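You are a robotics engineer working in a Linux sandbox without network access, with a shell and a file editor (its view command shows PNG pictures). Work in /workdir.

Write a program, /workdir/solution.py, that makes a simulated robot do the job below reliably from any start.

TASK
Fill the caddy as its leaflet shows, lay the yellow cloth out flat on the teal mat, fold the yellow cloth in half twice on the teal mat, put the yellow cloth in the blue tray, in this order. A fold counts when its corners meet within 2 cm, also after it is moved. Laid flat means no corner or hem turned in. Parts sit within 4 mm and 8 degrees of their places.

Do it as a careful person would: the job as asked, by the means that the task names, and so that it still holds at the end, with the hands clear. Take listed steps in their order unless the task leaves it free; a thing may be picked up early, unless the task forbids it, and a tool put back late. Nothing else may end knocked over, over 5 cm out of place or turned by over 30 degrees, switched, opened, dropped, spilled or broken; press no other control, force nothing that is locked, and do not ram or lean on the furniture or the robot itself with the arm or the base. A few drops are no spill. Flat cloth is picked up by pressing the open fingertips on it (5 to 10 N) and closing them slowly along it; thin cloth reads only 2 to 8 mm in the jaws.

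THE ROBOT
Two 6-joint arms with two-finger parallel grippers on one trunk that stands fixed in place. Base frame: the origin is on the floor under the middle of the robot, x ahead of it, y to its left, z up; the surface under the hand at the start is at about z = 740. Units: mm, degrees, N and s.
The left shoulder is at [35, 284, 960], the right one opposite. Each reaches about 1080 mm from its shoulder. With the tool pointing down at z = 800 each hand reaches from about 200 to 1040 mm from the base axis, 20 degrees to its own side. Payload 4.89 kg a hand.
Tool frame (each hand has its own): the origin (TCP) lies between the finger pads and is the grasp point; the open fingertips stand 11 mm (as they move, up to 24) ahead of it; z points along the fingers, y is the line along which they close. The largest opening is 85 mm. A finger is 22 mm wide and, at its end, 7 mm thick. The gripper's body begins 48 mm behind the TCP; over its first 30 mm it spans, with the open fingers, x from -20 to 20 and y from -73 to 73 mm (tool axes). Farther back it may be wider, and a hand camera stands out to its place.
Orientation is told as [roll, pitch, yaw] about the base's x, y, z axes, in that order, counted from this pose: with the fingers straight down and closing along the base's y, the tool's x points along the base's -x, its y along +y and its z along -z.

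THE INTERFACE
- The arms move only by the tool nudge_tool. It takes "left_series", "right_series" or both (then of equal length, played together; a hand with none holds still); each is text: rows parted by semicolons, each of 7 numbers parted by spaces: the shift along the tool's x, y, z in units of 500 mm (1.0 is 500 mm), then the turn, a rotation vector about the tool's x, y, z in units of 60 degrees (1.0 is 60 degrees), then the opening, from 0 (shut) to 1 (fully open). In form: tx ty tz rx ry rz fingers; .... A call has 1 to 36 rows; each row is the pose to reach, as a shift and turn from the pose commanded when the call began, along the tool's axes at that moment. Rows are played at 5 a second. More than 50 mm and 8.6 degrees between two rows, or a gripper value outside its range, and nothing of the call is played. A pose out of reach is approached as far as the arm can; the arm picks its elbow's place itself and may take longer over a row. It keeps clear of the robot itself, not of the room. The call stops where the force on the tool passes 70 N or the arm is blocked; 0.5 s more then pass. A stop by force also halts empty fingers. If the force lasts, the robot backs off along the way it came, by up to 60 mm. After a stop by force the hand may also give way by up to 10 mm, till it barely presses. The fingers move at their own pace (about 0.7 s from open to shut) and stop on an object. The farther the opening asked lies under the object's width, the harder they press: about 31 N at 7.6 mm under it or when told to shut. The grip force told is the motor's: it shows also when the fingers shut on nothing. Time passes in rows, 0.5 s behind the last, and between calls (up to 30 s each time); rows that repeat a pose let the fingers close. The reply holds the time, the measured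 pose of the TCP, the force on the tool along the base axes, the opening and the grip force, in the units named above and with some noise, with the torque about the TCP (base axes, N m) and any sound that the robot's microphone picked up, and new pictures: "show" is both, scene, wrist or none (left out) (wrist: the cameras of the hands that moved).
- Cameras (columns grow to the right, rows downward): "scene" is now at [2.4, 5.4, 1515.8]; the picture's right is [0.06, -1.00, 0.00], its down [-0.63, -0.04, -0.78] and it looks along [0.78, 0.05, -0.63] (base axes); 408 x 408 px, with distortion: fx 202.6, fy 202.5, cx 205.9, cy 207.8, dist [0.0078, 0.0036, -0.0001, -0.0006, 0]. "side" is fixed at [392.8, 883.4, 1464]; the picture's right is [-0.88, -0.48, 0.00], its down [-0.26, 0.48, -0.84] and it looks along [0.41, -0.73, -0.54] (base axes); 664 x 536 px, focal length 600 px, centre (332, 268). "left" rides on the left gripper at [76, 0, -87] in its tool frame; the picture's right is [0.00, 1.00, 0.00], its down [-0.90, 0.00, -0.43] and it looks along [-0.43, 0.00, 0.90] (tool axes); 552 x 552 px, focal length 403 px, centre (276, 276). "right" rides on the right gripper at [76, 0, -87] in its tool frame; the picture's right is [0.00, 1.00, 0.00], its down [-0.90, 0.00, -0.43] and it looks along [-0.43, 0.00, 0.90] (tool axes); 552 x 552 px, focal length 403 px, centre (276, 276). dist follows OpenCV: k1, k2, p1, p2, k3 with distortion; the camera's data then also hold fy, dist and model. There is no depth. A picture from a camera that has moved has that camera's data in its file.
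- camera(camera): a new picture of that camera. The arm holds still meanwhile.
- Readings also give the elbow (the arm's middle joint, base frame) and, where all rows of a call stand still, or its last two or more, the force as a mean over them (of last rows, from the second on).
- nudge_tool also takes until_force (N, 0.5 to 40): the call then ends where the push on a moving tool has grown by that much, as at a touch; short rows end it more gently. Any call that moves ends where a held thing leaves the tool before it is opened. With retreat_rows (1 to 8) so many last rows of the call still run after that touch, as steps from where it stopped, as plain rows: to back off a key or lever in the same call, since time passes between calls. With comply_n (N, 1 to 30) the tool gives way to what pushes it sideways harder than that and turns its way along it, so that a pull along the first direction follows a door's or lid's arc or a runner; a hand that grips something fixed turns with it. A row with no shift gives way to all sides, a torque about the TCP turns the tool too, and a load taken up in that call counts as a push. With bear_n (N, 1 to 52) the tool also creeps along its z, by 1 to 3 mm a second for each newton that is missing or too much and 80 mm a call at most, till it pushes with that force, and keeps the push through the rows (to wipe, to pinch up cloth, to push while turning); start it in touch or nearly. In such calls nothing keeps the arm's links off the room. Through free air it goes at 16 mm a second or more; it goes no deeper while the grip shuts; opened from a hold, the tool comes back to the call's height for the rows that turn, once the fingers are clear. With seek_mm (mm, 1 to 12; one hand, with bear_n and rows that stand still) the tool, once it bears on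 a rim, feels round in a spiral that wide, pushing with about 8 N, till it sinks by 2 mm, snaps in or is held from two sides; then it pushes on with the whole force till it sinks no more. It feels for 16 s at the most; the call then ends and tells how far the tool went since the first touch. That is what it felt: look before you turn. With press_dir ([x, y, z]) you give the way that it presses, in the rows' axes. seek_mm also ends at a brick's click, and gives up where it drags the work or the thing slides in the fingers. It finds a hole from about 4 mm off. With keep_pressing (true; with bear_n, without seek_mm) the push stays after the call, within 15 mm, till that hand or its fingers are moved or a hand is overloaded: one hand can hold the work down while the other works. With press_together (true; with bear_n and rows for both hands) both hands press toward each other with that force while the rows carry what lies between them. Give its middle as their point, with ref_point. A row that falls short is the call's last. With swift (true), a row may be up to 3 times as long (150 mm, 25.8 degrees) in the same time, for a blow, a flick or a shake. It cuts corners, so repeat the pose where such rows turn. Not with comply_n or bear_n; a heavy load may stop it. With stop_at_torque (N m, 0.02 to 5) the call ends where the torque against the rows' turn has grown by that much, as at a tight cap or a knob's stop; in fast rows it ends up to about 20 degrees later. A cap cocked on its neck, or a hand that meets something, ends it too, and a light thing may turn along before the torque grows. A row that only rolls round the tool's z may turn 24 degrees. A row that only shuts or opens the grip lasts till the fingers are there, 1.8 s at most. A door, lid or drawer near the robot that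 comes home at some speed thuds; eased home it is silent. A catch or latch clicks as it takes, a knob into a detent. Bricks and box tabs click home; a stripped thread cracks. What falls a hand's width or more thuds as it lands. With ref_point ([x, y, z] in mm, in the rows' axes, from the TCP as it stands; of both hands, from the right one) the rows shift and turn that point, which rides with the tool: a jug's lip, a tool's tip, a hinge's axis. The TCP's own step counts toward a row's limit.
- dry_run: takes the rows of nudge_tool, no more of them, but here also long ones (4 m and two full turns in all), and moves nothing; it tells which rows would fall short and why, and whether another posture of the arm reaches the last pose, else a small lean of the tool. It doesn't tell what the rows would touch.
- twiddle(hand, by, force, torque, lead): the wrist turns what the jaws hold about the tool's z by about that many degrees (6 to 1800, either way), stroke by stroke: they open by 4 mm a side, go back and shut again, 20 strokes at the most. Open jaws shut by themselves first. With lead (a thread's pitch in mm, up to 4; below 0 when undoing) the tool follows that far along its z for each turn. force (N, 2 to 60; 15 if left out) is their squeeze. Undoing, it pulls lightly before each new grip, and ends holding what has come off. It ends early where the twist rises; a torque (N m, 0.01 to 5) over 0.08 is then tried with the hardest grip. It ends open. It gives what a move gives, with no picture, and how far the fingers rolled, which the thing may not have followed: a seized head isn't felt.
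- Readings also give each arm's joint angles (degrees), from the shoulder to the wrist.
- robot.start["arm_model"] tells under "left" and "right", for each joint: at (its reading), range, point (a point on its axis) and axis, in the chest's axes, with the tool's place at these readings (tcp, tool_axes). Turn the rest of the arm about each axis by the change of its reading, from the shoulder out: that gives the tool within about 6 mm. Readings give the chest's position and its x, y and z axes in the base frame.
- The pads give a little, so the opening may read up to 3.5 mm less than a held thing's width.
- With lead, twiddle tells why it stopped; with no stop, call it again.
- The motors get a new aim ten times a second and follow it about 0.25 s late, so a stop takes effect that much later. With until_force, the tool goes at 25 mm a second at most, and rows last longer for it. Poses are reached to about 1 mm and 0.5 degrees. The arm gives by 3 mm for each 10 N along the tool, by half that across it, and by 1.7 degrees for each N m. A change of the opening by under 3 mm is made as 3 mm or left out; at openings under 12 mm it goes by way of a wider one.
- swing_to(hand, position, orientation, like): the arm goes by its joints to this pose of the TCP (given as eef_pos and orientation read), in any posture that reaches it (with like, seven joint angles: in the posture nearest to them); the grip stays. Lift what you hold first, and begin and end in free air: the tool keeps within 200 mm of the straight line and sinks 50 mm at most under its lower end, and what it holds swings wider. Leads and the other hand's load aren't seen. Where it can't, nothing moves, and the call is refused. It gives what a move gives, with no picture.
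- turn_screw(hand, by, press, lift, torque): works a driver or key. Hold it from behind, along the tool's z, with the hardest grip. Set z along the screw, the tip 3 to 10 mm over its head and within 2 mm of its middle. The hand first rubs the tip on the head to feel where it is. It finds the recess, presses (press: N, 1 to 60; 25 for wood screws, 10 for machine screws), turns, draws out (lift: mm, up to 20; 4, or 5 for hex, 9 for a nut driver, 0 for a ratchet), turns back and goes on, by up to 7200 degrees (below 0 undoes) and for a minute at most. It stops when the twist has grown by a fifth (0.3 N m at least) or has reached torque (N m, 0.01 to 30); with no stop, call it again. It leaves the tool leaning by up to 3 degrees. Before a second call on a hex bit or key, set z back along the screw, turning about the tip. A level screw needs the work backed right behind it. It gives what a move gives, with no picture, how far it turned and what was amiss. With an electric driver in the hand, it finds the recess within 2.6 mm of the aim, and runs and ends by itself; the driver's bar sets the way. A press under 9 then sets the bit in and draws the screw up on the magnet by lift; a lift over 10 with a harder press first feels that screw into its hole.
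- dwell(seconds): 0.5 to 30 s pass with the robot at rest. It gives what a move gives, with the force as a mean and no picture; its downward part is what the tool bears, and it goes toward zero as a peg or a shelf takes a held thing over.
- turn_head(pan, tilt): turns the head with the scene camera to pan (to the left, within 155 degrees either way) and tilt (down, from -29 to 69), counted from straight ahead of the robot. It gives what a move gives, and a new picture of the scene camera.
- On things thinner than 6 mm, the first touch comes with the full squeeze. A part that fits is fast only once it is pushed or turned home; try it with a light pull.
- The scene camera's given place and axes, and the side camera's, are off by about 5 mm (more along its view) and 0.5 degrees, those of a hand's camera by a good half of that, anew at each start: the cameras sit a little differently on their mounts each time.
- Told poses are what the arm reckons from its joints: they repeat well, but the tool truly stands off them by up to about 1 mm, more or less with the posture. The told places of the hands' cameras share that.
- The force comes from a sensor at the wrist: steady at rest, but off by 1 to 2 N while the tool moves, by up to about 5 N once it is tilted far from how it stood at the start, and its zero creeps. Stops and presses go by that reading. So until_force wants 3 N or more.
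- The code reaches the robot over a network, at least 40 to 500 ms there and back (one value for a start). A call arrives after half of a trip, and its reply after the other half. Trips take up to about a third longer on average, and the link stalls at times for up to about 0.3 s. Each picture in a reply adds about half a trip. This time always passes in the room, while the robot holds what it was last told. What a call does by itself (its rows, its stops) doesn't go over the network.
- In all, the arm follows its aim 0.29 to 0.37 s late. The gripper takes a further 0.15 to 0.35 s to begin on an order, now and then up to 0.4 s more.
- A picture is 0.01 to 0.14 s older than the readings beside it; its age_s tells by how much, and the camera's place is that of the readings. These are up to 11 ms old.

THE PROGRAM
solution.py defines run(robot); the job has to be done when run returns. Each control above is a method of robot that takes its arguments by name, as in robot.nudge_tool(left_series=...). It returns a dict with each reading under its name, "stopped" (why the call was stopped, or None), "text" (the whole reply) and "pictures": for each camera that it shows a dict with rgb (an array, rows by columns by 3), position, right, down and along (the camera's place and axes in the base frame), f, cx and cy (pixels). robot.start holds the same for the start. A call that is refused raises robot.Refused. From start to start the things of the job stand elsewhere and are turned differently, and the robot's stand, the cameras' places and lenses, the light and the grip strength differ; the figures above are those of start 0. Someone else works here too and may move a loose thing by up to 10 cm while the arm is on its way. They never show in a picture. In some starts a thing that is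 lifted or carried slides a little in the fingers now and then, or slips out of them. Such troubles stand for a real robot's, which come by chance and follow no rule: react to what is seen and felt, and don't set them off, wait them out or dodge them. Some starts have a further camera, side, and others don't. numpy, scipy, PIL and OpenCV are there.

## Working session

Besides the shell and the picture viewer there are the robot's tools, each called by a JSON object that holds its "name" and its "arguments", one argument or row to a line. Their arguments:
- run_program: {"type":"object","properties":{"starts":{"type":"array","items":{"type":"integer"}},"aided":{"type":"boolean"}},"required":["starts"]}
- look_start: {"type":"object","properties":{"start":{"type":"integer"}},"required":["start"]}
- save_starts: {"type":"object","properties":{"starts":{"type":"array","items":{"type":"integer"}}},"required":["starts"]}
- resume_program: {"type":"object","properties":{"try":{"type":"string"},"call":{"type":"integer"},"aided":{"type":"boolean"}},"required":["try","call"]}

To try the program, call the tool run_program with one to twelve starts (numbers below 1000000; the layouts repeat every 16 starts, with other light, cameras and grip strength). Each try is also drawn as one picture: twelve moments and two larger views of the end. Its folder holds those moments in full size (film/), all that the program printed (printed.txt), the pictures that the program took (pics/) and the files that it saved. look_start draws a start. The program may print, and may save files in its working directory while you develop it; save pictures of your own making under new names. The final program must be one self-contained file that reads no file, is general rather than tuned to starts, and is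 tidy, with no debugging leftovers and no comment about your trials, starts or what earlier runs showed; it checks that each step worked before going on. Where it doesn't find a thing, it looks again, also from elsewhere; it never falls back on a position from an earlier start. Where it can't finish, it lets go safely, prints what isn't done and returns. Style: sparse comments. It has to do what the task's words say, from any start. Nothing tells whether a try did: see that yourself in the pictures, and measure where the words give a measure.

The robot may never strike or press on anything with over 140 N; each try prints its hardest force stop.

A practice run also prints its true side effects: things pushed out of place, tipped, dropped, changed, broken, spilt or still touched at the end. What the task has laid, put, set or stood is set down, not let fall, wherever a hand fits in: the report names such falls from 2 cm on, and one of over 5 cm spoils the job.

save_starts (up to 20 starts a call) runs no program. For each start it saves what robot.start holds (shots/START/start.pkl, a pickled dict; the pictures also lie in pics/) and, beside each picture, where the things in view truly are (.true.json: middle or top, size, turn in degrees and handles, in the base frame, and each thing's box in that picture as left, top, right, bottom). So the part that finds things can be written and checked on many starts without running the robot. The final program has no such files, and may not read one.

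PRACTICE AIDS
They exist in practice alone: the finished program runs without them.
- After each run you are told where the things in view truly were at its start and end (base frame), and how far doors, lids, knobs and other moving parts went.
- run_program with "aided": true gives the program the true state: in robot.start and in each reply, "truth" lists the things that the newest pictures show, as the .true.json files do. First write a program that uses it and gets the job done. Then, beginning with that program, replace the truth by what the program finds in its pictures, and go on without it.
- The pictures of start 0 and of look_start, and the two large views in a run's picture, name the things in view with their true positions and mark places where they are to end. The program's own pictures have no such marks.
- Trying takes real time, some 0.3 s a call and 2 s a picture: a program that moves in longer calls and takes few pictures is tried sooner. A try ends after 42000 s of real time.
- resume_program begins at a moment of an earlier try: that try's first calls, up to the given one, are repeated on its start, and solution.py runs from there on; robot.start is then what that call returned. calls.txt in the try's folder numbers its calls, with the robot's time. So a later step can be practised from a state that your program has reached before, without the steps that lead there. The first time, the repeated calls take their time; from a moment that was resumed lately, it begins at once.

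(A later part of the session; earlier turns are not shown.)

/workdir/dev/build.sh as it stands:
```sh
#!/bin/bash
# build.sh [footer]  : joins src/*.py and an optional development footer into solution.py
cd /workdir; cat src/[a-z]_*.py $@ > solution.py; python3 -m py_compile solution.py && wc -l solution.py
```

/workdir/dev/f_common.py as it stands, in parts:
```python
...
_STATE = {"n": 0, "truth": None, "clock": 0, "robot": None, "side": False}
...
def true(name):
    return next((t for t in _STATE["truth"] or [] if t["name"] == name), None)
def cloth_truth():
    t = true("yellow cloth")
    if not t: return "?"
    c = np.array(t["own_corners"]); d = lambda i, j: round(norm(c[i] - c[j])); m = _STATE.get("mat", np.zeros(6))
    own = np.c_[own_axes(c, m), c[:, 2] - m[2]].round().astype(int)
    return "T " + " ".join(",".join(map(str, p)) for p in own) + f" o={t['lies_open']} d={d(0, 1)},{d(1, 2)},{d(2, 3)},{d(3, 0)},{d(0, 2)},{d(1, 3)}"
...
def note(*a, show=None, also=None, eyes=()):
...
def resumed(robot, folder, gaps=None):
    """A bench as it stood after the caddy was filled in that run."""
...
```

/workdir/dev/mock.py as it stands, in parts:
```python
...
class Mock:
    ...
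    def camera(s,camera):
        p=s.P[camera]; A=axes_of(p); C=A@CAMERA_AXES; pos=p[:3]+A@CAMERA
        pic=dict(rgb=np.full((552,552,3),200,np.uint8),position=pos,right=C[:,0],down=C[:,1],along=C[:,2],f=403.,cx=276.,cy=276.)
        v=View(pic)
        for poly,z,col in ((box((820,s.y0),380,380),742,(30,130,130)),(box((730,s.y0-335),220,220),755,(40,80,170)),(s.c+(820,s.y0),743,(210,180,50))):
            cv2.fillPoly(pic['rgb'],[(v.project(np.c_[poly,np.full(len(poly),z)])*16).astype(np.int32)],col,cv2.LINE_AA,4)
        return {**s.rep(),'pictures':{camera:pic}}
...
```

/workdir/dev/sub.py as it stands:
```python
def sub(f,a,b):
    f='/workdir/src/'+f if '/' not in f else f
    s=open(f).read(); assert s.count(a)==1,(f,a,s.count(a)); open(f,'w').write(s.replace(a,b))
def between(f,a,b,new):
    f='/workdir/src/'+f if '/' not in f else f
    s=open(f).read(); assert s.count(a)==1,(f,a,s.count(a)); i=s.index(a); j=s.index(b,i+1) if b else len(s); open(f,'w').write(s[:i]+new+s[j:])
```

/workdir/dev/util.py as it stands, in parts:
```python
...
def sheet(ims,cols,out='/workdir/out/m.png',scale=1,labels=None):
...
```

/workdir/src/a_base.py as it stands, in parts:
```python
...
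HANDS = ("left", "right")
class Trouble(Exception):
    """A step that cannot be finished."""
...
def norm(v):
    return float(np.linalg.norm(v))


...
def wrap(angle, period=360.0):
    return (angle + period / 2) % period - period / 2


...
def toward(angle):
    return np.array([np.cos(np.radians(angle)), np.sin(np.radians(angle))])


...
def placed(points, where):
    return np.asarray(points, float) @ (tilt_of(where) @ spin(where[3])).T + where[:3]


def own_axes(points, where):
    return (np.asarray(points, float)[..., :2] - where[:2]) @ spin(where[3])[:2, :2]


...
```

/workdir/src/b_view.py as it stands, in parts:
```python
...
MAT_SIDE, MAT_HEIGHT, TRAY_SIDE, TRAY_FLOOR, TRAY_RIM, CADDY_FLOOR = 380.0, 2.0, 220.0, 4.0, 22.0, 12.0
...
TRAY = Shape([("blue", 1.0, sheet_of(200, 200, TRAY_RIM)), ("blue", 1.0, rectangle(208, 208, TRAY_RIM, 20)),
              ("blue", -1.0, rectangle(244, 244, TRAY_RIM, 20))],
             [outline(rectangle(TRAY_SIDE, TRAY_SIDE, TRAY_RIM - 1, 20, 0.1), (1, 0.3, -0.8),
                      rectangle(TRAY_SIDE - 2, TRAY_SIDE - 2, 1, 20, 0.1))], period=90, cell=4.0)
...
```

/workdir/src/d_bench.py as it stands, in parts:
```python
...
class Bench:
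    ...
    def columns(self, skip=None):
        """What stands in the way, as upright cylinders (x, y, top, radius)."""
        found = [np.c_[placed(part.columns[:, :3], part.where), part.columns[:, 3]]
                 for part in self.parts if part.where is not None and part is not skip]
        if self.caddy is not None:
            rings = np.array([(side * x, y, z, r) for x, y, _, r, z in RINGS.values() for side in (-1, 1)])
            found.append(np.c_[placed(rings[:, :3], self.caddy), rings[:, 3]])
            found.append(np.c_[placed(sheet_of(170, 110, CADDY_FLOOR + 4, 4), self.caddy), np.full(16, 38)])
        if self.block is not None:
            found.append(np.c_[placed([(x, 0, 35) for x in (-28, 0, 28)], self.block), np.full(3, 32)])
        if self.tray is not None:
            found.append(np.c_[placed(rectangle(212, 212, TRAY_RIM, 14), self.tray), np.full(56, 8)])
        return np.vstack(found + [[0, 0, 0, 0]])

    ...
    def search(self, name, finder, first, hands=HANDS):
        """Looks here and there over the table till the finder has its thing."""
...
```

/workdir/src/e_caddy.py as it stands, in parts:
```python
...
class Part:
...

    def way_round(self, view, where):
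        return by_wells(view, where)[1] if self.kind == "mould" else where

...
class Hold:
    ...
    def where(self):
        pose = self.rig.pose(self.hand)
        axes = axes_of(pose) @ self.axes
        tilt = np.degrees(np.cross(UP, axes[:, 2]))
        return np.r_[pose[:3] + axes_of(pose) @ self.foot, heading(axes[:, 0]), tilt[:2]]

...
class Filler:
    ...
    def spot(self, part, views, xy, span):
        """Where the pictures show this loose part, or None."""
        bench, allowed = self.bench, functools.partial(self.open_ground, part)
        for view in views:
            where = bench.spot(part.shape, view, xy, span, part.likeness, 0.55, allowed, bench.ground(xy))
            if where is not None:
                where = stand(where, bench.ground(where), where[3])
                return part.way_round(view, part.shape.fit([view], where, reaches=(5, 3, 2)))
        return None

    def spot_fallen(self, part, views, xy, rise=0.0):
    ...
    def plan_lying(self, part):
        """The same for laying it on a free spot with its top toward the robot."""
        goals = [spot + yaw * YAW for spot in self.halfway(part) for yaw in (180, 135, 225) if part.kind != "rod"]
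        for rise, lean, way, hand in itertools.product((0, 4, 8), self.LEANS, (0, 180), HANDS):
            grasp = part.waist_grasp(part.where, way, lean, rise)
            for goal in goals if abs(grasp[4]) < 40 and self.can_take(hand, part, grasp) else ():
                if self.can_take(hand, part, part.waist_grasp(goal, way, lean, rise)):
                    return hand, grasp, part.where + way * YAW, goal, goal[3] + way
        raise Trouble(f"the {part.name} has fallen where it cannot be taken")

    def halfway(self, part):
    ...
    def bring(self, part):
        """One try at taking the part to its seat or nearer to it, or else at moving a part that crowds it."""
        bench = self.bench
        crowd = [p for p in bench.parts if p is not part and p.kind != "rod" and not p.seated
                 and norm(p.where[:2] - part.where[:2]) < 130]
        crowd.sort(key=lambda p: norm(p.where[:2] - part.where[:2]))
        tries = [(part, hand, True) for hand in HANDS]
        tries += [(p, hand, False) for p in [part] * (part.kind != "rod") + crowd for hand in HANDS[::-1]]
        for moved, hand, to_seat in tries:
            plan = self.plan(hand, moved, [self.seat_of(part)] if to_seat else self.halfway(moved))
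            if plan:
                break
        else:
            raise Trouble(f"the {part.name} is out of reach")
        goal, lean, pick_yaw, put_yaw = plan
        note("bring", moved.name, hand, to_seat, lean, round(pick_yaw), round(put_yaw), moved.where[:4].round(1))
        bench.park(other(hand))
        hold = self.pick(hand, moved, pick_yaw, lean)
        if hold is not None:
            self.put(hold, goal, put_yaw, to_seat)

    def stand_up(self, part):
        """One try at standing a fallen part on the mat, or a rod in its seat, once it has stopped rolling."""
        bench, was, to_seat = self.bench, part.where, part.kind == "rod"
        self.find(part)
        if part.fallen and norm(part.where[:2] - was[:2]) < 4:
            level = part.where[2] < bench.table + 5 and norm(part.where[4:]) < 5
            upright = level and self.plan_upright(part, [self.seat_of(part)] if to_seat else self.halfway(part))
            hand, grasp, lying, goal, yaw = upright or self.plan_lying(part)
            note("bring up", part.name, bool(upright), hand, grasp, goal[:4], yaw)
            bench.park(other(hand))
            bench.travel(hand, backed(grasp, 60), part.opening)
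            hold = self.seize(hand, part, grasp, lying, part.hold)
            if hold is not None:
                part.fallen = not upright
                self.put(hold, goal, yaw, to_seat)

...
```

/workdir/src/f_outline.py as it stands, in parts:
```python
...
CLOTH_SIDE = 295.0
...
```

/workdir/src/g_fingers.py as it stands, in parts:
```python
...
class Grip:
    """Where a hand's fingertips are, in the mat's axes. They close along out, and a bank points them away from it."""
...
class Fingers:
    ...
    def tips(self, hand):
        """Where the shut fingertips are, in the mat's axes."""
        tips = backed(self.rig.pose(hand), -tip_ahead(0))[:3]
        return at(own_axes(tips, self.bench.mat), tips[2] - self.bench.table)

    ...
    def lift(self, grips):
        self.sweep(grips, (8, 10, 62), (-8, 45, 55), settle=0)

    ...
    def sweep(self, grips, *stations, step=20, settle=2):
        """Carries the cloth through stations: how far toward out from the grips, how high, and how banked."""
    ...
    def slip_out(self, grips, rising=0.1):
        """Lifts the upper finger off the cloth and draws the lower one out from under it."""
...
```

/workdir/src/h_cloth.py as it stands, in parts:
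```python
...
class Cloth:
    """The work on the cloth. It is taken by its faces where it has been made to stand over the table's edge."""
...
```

View /workdir/out/m.png

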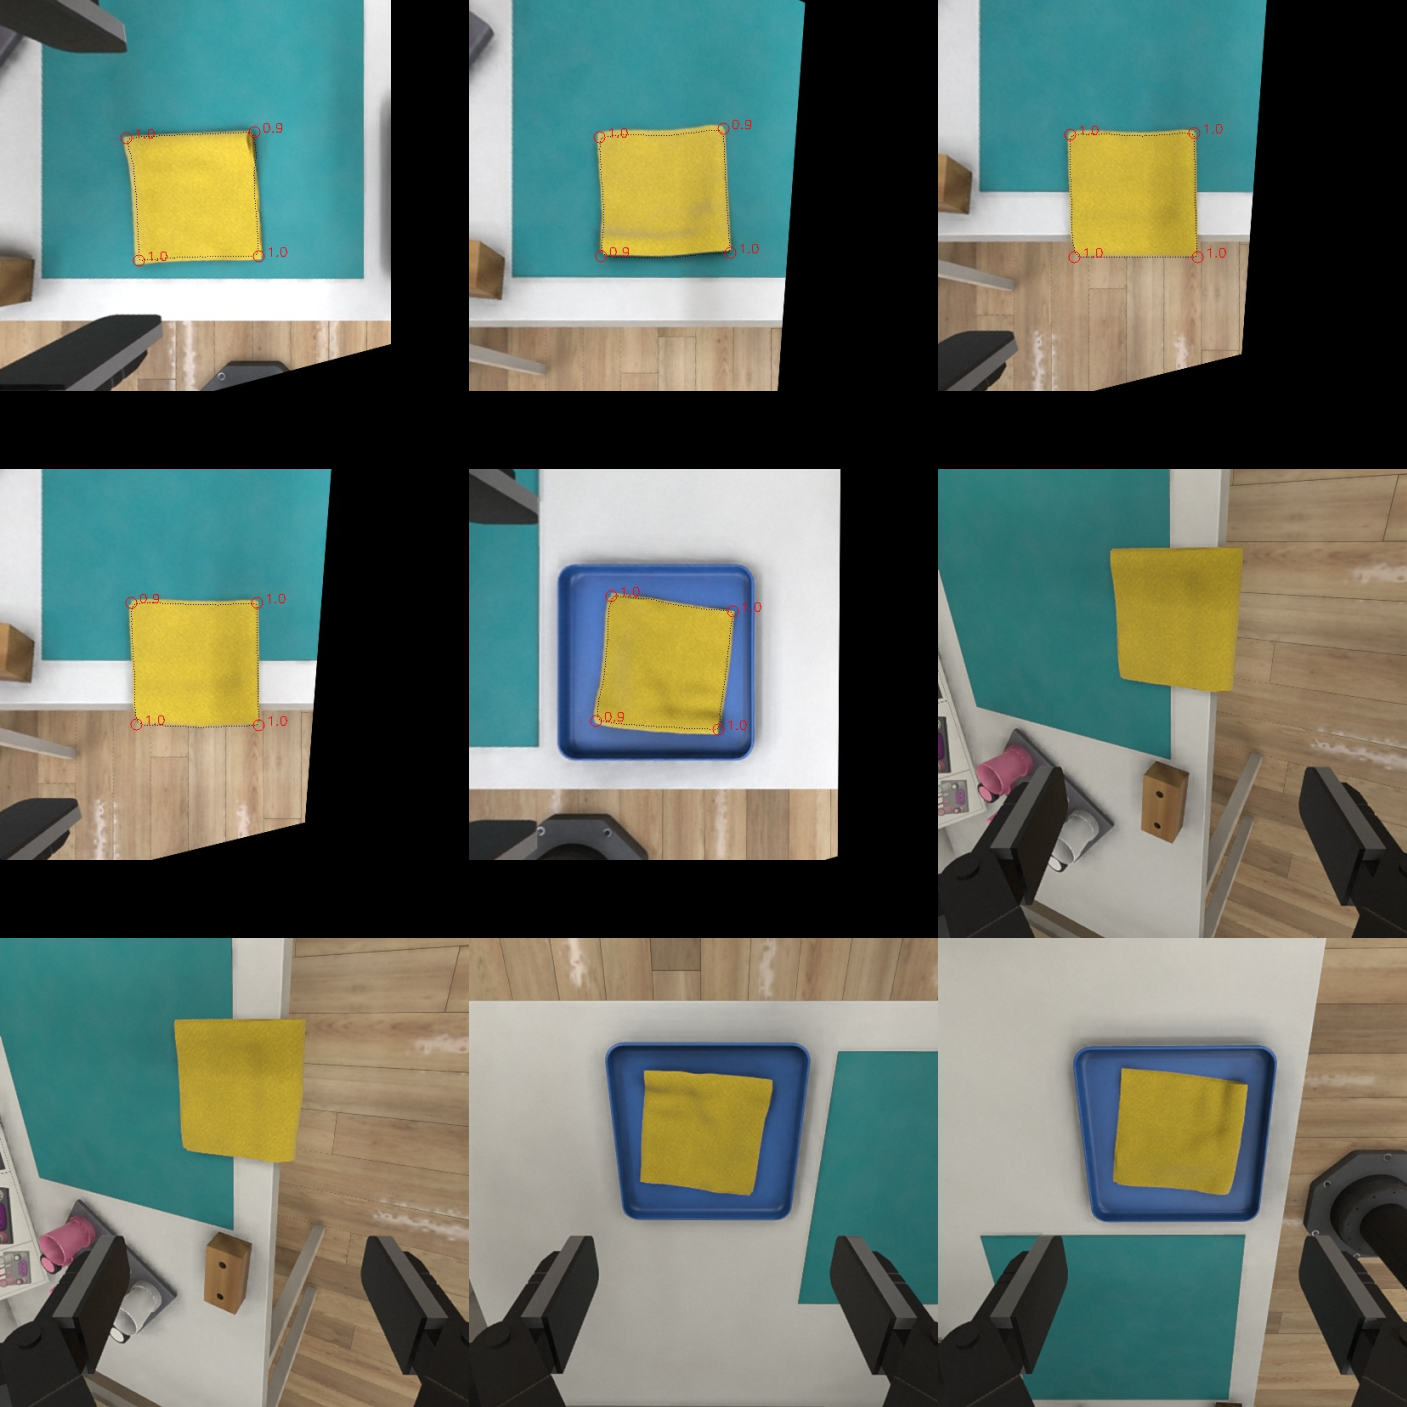

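```bash
cd /workdir/dev && ls ../runs/057_start59/film; python3 - <<'E'
from util import *
import glob
ims=[];lab=[]
for s in (59,57,58,56,60,62):
    r=f'/workdir/runs/057_start{s}/'
    f=sorted(glob.glob(r+'pics/*_right.png')); ims+=[f[-3]]; lab+=[s]
for s in (59,57,58):
    r=f'/workdir/runs/057_start{s}/'
    f=sorted(glob.glob(r+'pics/*_right.png')); im=np.array(Image.open(f[-2]).convert('RGB')).astype(float)[110:340,150:400]
    g=im[...,0]; g=np.clip((g-np.percentile(g[g>120],50))*6+150,0,255); ims+=[cv2.resize(g,(552,508),interpolation=cv2.INTER_CUBIC).clip(0,255)]; lab+=[s]
sheet(ims,3,scale=.85,labels=lab)
E
```

```text
00_0s.png
01_29s.png
02_71s.png
03_94s.png
04_143s.png
05_181s.png
06_255s.png
07_319s.png
08_449s.png
09_555s.png
10_736s.png
11_812s.png
```

View /workdir/out/m.png

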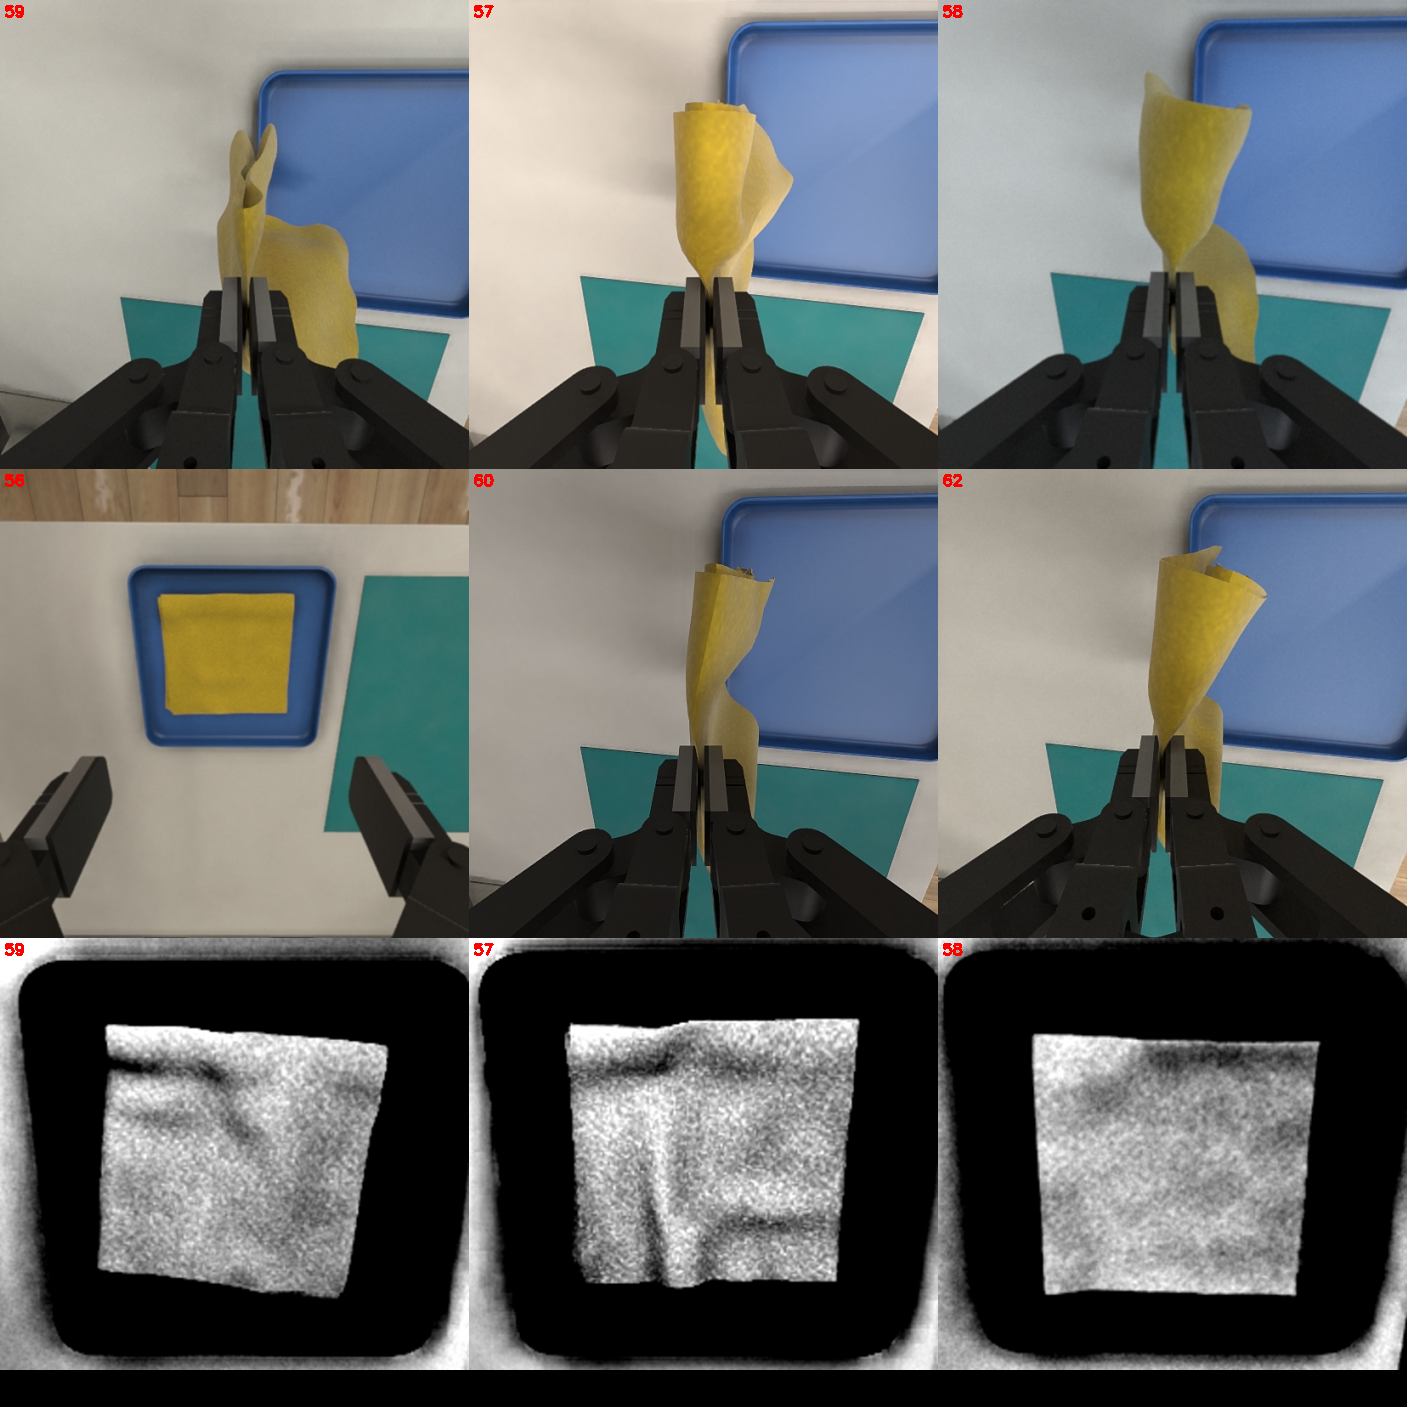

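```bash
cd /workdir/dev && python3 - <<'E'
from sub import *
f='/workdir/src/e_caddy.py'
sub(f,'''    def way_round(self, view, where):''','''    def body(self):
        """Upright cylinders (x, y, top, radius) that cover the part where it is."""
        lying = [(x * (self.height - self.radius), 0, 2 * self.radius, self.radius) for x in np.linspace(-0.5, 0.5, 7)]
        columns = np.array(lying) if self.fallen else self.columns
        return np.c_[placed(columns[:, :3], self.where), columns[:, 3]]

    def way_round(self, view, where):''')
sub(f,'''        raise Trouble(f"the {part.name} has fallen where it cannot be taken")
''','''        return None
''')
sub(f,'''        crowd = [p for p in bench.parts if p is not part and p.kind != "rod" and not p.seated
                 and norm(p.where[:2] - part.where[:2]) < 130]
        crowd.sort(key=lambda p: norm(p.where[:2] - part.where[:2]))
        tries = [(part, hand, True) for hand in HANDS]
        tries += [(p, hand, False) for p in [part] * (part.kind != "rod") + crowd for hand in HANDS[::-1]]
''','''        crowd = [p for p in bench.parts if p.kind != "rod" and not p.seated and not p.fallen
                 and norm(p.where[:2] - part.where[:2]) < 130]
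        crowd.sort(key=lambda p: norm(p.where[:2] - part.where[:2]))
        tries = [(part, hand, True) for hand in HANDS if not part.fallen]
        tries += [(p, hand, False) for p in crowd for hand in HANDS[::-1]]
''')
sub(f,'''            hand, grasp, lying, goal, yaw = upright or self.plan_lying(part)
''','''            plan = upright or self.plan_lying(part)
            if not plan:
                self.bring(part)
                return
            hand, grasp, lying, goal, yaw = plan
''')
sub('/workdir/src/d_bench.py','''        found = [np.c_[placed(part.columns[:, :3], part.where), part.columns[:, 3]]
                 for part in self.parts if part.where is not None and part is not skip]
''','''        found = [part.body() for part in self.parts if part.where is not None and part is not skip]
''')
E
cd ..; tail -32 runs/057_start59/calls.txt | cut -c1-150; tail -5 runs/057_start61/calls.txt | cut -c1-150; ls dev/*.py | tr '\n' ' '; grep -n "TRAY_" src/b_view.py | head -4
```

```text
316 736.0 s nudge_tool
317 737.5 s nudge_tool
318 739.4 s nudge_tool
319 742.8 s nudge_tool
320 744.4 s nudge_tool
321 749.0 s nudge_tool
322 749.1 s camera
323 752.2 s nudge_tool
324 755.0 s nudge_tool
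325 757.2 s nudge_tool
326 759.4 s nudge_tool
327 762.2 s nudge_tool
328 763.8 s nudge_tool
329 766.3 s nudge_tool
330 766.5 s camera
331 769.6 s nudge_tool
332 772.3 s nudge_tool
333 774.5 s nudge_tool
334 776.1 s nudge_tool
335 777.7 s nudge_tool
336 780.7 s nudge_tool
337 785.0 s nudge_tool
338 785.2 s camera
339 788.5 s nudge_tool
340 793.8 s nudge_tool
341 796.8 s nudge_tool
342 798.3 s nudge_tool
343 803.1 s nudge_tool
344 803.3 s camera
345 807.1 s nudge_tool
346 807.2 s camera
347 812.1 s nudge_tool
82 184.9 s nudge_tool
83 185.1 s camera
84 188.5 s nudge_tool
85 188.8 s camera
86 193.6 s nudge_tool
dev/cl.py dev/clean.py dev/f_all.py dev/f_common.py dev/f_data.py dev/f_drop.py dev/f_fill.py dev/f_lay.py dev/f_prim.py dev/f_relay.py dev/f_slip.py dev/f_twice.py dev/f_x.py dev/f_y.py dev/f_z.py dev/fstat.py dev/hovers.py dev/meas.py dev/meas2.py dev/meas3.py dev/mock.py dev/odd.py dev/osheet.py dev/reach.py dev/sh.py dev/short.py dev/show.py dev/sstat.py dev/sub.py dev/t_cup.py dev/t_det.py dev/t_held.py dev/t_held2.py dev/t_held3.py dev/t_held4.py dev/t_held5.py dev/t_lie.py dev/t_lie2.py dev/t_lie3.py dev/t_lie4.py dev/t_m12.py dev/t_m41.py dev/t_mould.py dev/t_mould2.py dev/t_mould3.py dev/t_neg.py dev/t_ref.py dev/tab.py dev/util.py 226:MAT_SIDE, MAT_HEIGHT, TRAY_SIDE, TRAY_FLOOR, TRAY_RIM, CADDY_FLOOR = 380.0, 2.0, 220.0, 4.0, 22.0, 12.0
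295:TRAY = Shape([("blue", 1.0, sheet_of(200, 200, TRAY_RIM)), ("blue", 1.0, rectangle(208, 208, TRAY_RIM, 20)),
296:              ("blue", -1.0, rectangle(244, 244, TRAY_RIM, 20))],
297:             [outline(rectangle(TRAY_SIDE, TRAY_SIDE, TRAY_RIM - 1, 20, 0.1), (1, 0.3, -0.8),
```

```bash
cd /workdir && cat > dev/f_tray.py <<'E'
def _see(tag, cam="side"):
    r = _STATE["robot"]; cam = cam if _STATE["side"] or cam != "side" else "scene"
    rgb = r.camera(camera=cam)["pictures"][cam]["rgb"]
    cv2.imwrite(f"p_{_STATE['n']:04d}_{cam}.jpg", np.asarray(rgb)[..., ::-1], [cv2.IMWRITE_JPEG_QUALITY, 92])
    c = np.array(true("yellow cloth")["own_corners"])
    note(tag, "apart", round(max(norm(a - b) for a in c for b in c)), cloth_truth().split(" o=")[0], _B.fingers.tips("right").round())
def run(robot):
    global _B
    try:
        bench = resumed(robot, FOLDER); _B = c = Cloth(bench); f = c.fingers; hang = CLOTH_SIDE / 2 - c.DEPTH
        _see("clamped")
        grips = {"right": Grip((c.edge - c.STANDOFF, f.tips("right")[1]), 2.0, -1)}
        f.lift(grips); f.sweep(grips, (-60, 110, 35), (-90, hang + 60, 10), settle=0)
        out, tray = 180 + wrap(bench.tray[3] - bench.mat[3], 90), own_axes(bench.tray, bench.mat); note("tray", tray)
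        grips = {"right": Grip(tray + 58 * toward(out) + ASIDE * toward(out - 90), TRAY_FLOOR, -1, out)}
        for name, legs in VARIANTS(hang):
            f.sweep(grips, (-150, hang + 70, 10), step=26, settle=3); _see(name + " hung", "right")
            for leg, step in legs:
                f.sweep(grips, *leg, step=step); _see(f"  {leg[-1]}", "scene")
            f.sweep(grips, (-60, 110, 35), (-90, hang + 60, 10), settle=0) if name != VARIANTS(hang)[-1][0] else None
        f.slip_out(grips, 0.9); _see("left", "scene")
    except Exception:
        note(_tb.format_exc()); print(_tb.format_exc()[-300:])
E
cat > dev/v.py <<'E'
FOLDER, ASIDE = "057_start59", -26
def VARIANTS(h):
    old = [([(-215, h + 60, 10), (-215, h - 8, 10)], 16), ([(-130, h - 12, 15), (-55, h - 60, 25), (0, 12, 40)], 14)]
    return [("old", old)]
E
dev/build.sh dev/f_common.py dev/v.py dev/f_tray.py
```

```text
2234 solution.py
```

{"name": "resume_program", "arguments": {
  "try": "057_start59",
  "call": 334,
  "aided": true
}}

```text
start 59: the program ran to its end; ended at 800 s after 15 calls; force stops 0; side effects: none; picture: runs/058_start59/film.png
truly, at the start (base frame, mm): pouring caddy middle [874.0, 144.0, 762.0], turned 143.0 degrees; three-well mould middle [943.0, -182.0, 750.0], turned -42.0 degrees; pink silicone cup middle [784.0, -338.0, 773.0], turned 67.0 degrees; pink mica pot middle [784.0, -256.0, 762.0], turned 27.0 degrees; pink stirring rod middle [630.0, 22.0, 800.0], turned -5.0 degrees; white silicone cup middle [872.0, -64.0, 773.0], turned 111.0 degrees; white mica pot middle [771.0, -146.0, 762.0], turned 103.0 degrees; white stirring rod middle [635.0, 78.0, 800.0], turned -5.0 degrees; yellow cloth middle [1008.0, -530.0, 767.0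], its own corners [[928.0, -543.0, 749.0], [989.0, -647.0, 748.0], [1004.0, -607.0, 780.0], [997.0, -400.0, 741.0]], 21% lying open; teal mat top [820.0, -200.0, 742.0], turned -90.0 degrees; pour tray top [730.0, -535.0, 744.0], turned -90.0 degrees; rod block middle [633.0, 50.0, 757.0], turned -95.0 degrees; blue tray middle [730.0, -535.0, 751.0], turned -90.0 degrees
truly, at the end (base frame, mm): pouring caddy middle [874.0, 144.0, 762.0], turned 143.0 degrees; three-well mould middle [902.0, 182.0, 760.0], turned 144.0 degrees; pink silicone cup middle [911.0, 63.0, 783.0], turned 91.0 degrees; pink mica pot middle [970.0, 130.0, 772.0], turned 60.0 degrees; pink stirring rod middle [862.0, 90.0, 807.0], turned 18.0 degrees; white silicone cup middle [785.0, 157.0, 783.0], turned 124.0 degrees; white mica pot middle [832.0, 233.0, 772.0], turned 127.0 degrees; white stirring rod middle [825.0, 118.0, 807.0], turned 28.0 degrees; yellow cloth middle [727.0, -536.0, 749.0], its own corners [[802.0, -470.0, 745.0], [805.0, -471.0, 745.0], [802.0, -470.0, 747.0], [785.0, -527.0, 745.0]], 26% lying open; teal mat top [820.0, -200.0, 742.0], turned -90.0 degrees; pour tray top [730.0, -535.0, 744.0], turned -90.0 degrees; blue tray middle [730.0, -535.0, 751.0], turned -90.0 degrees; rod block middle [633.0, 50.0, 757.0], turned -95.0 degrees
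```

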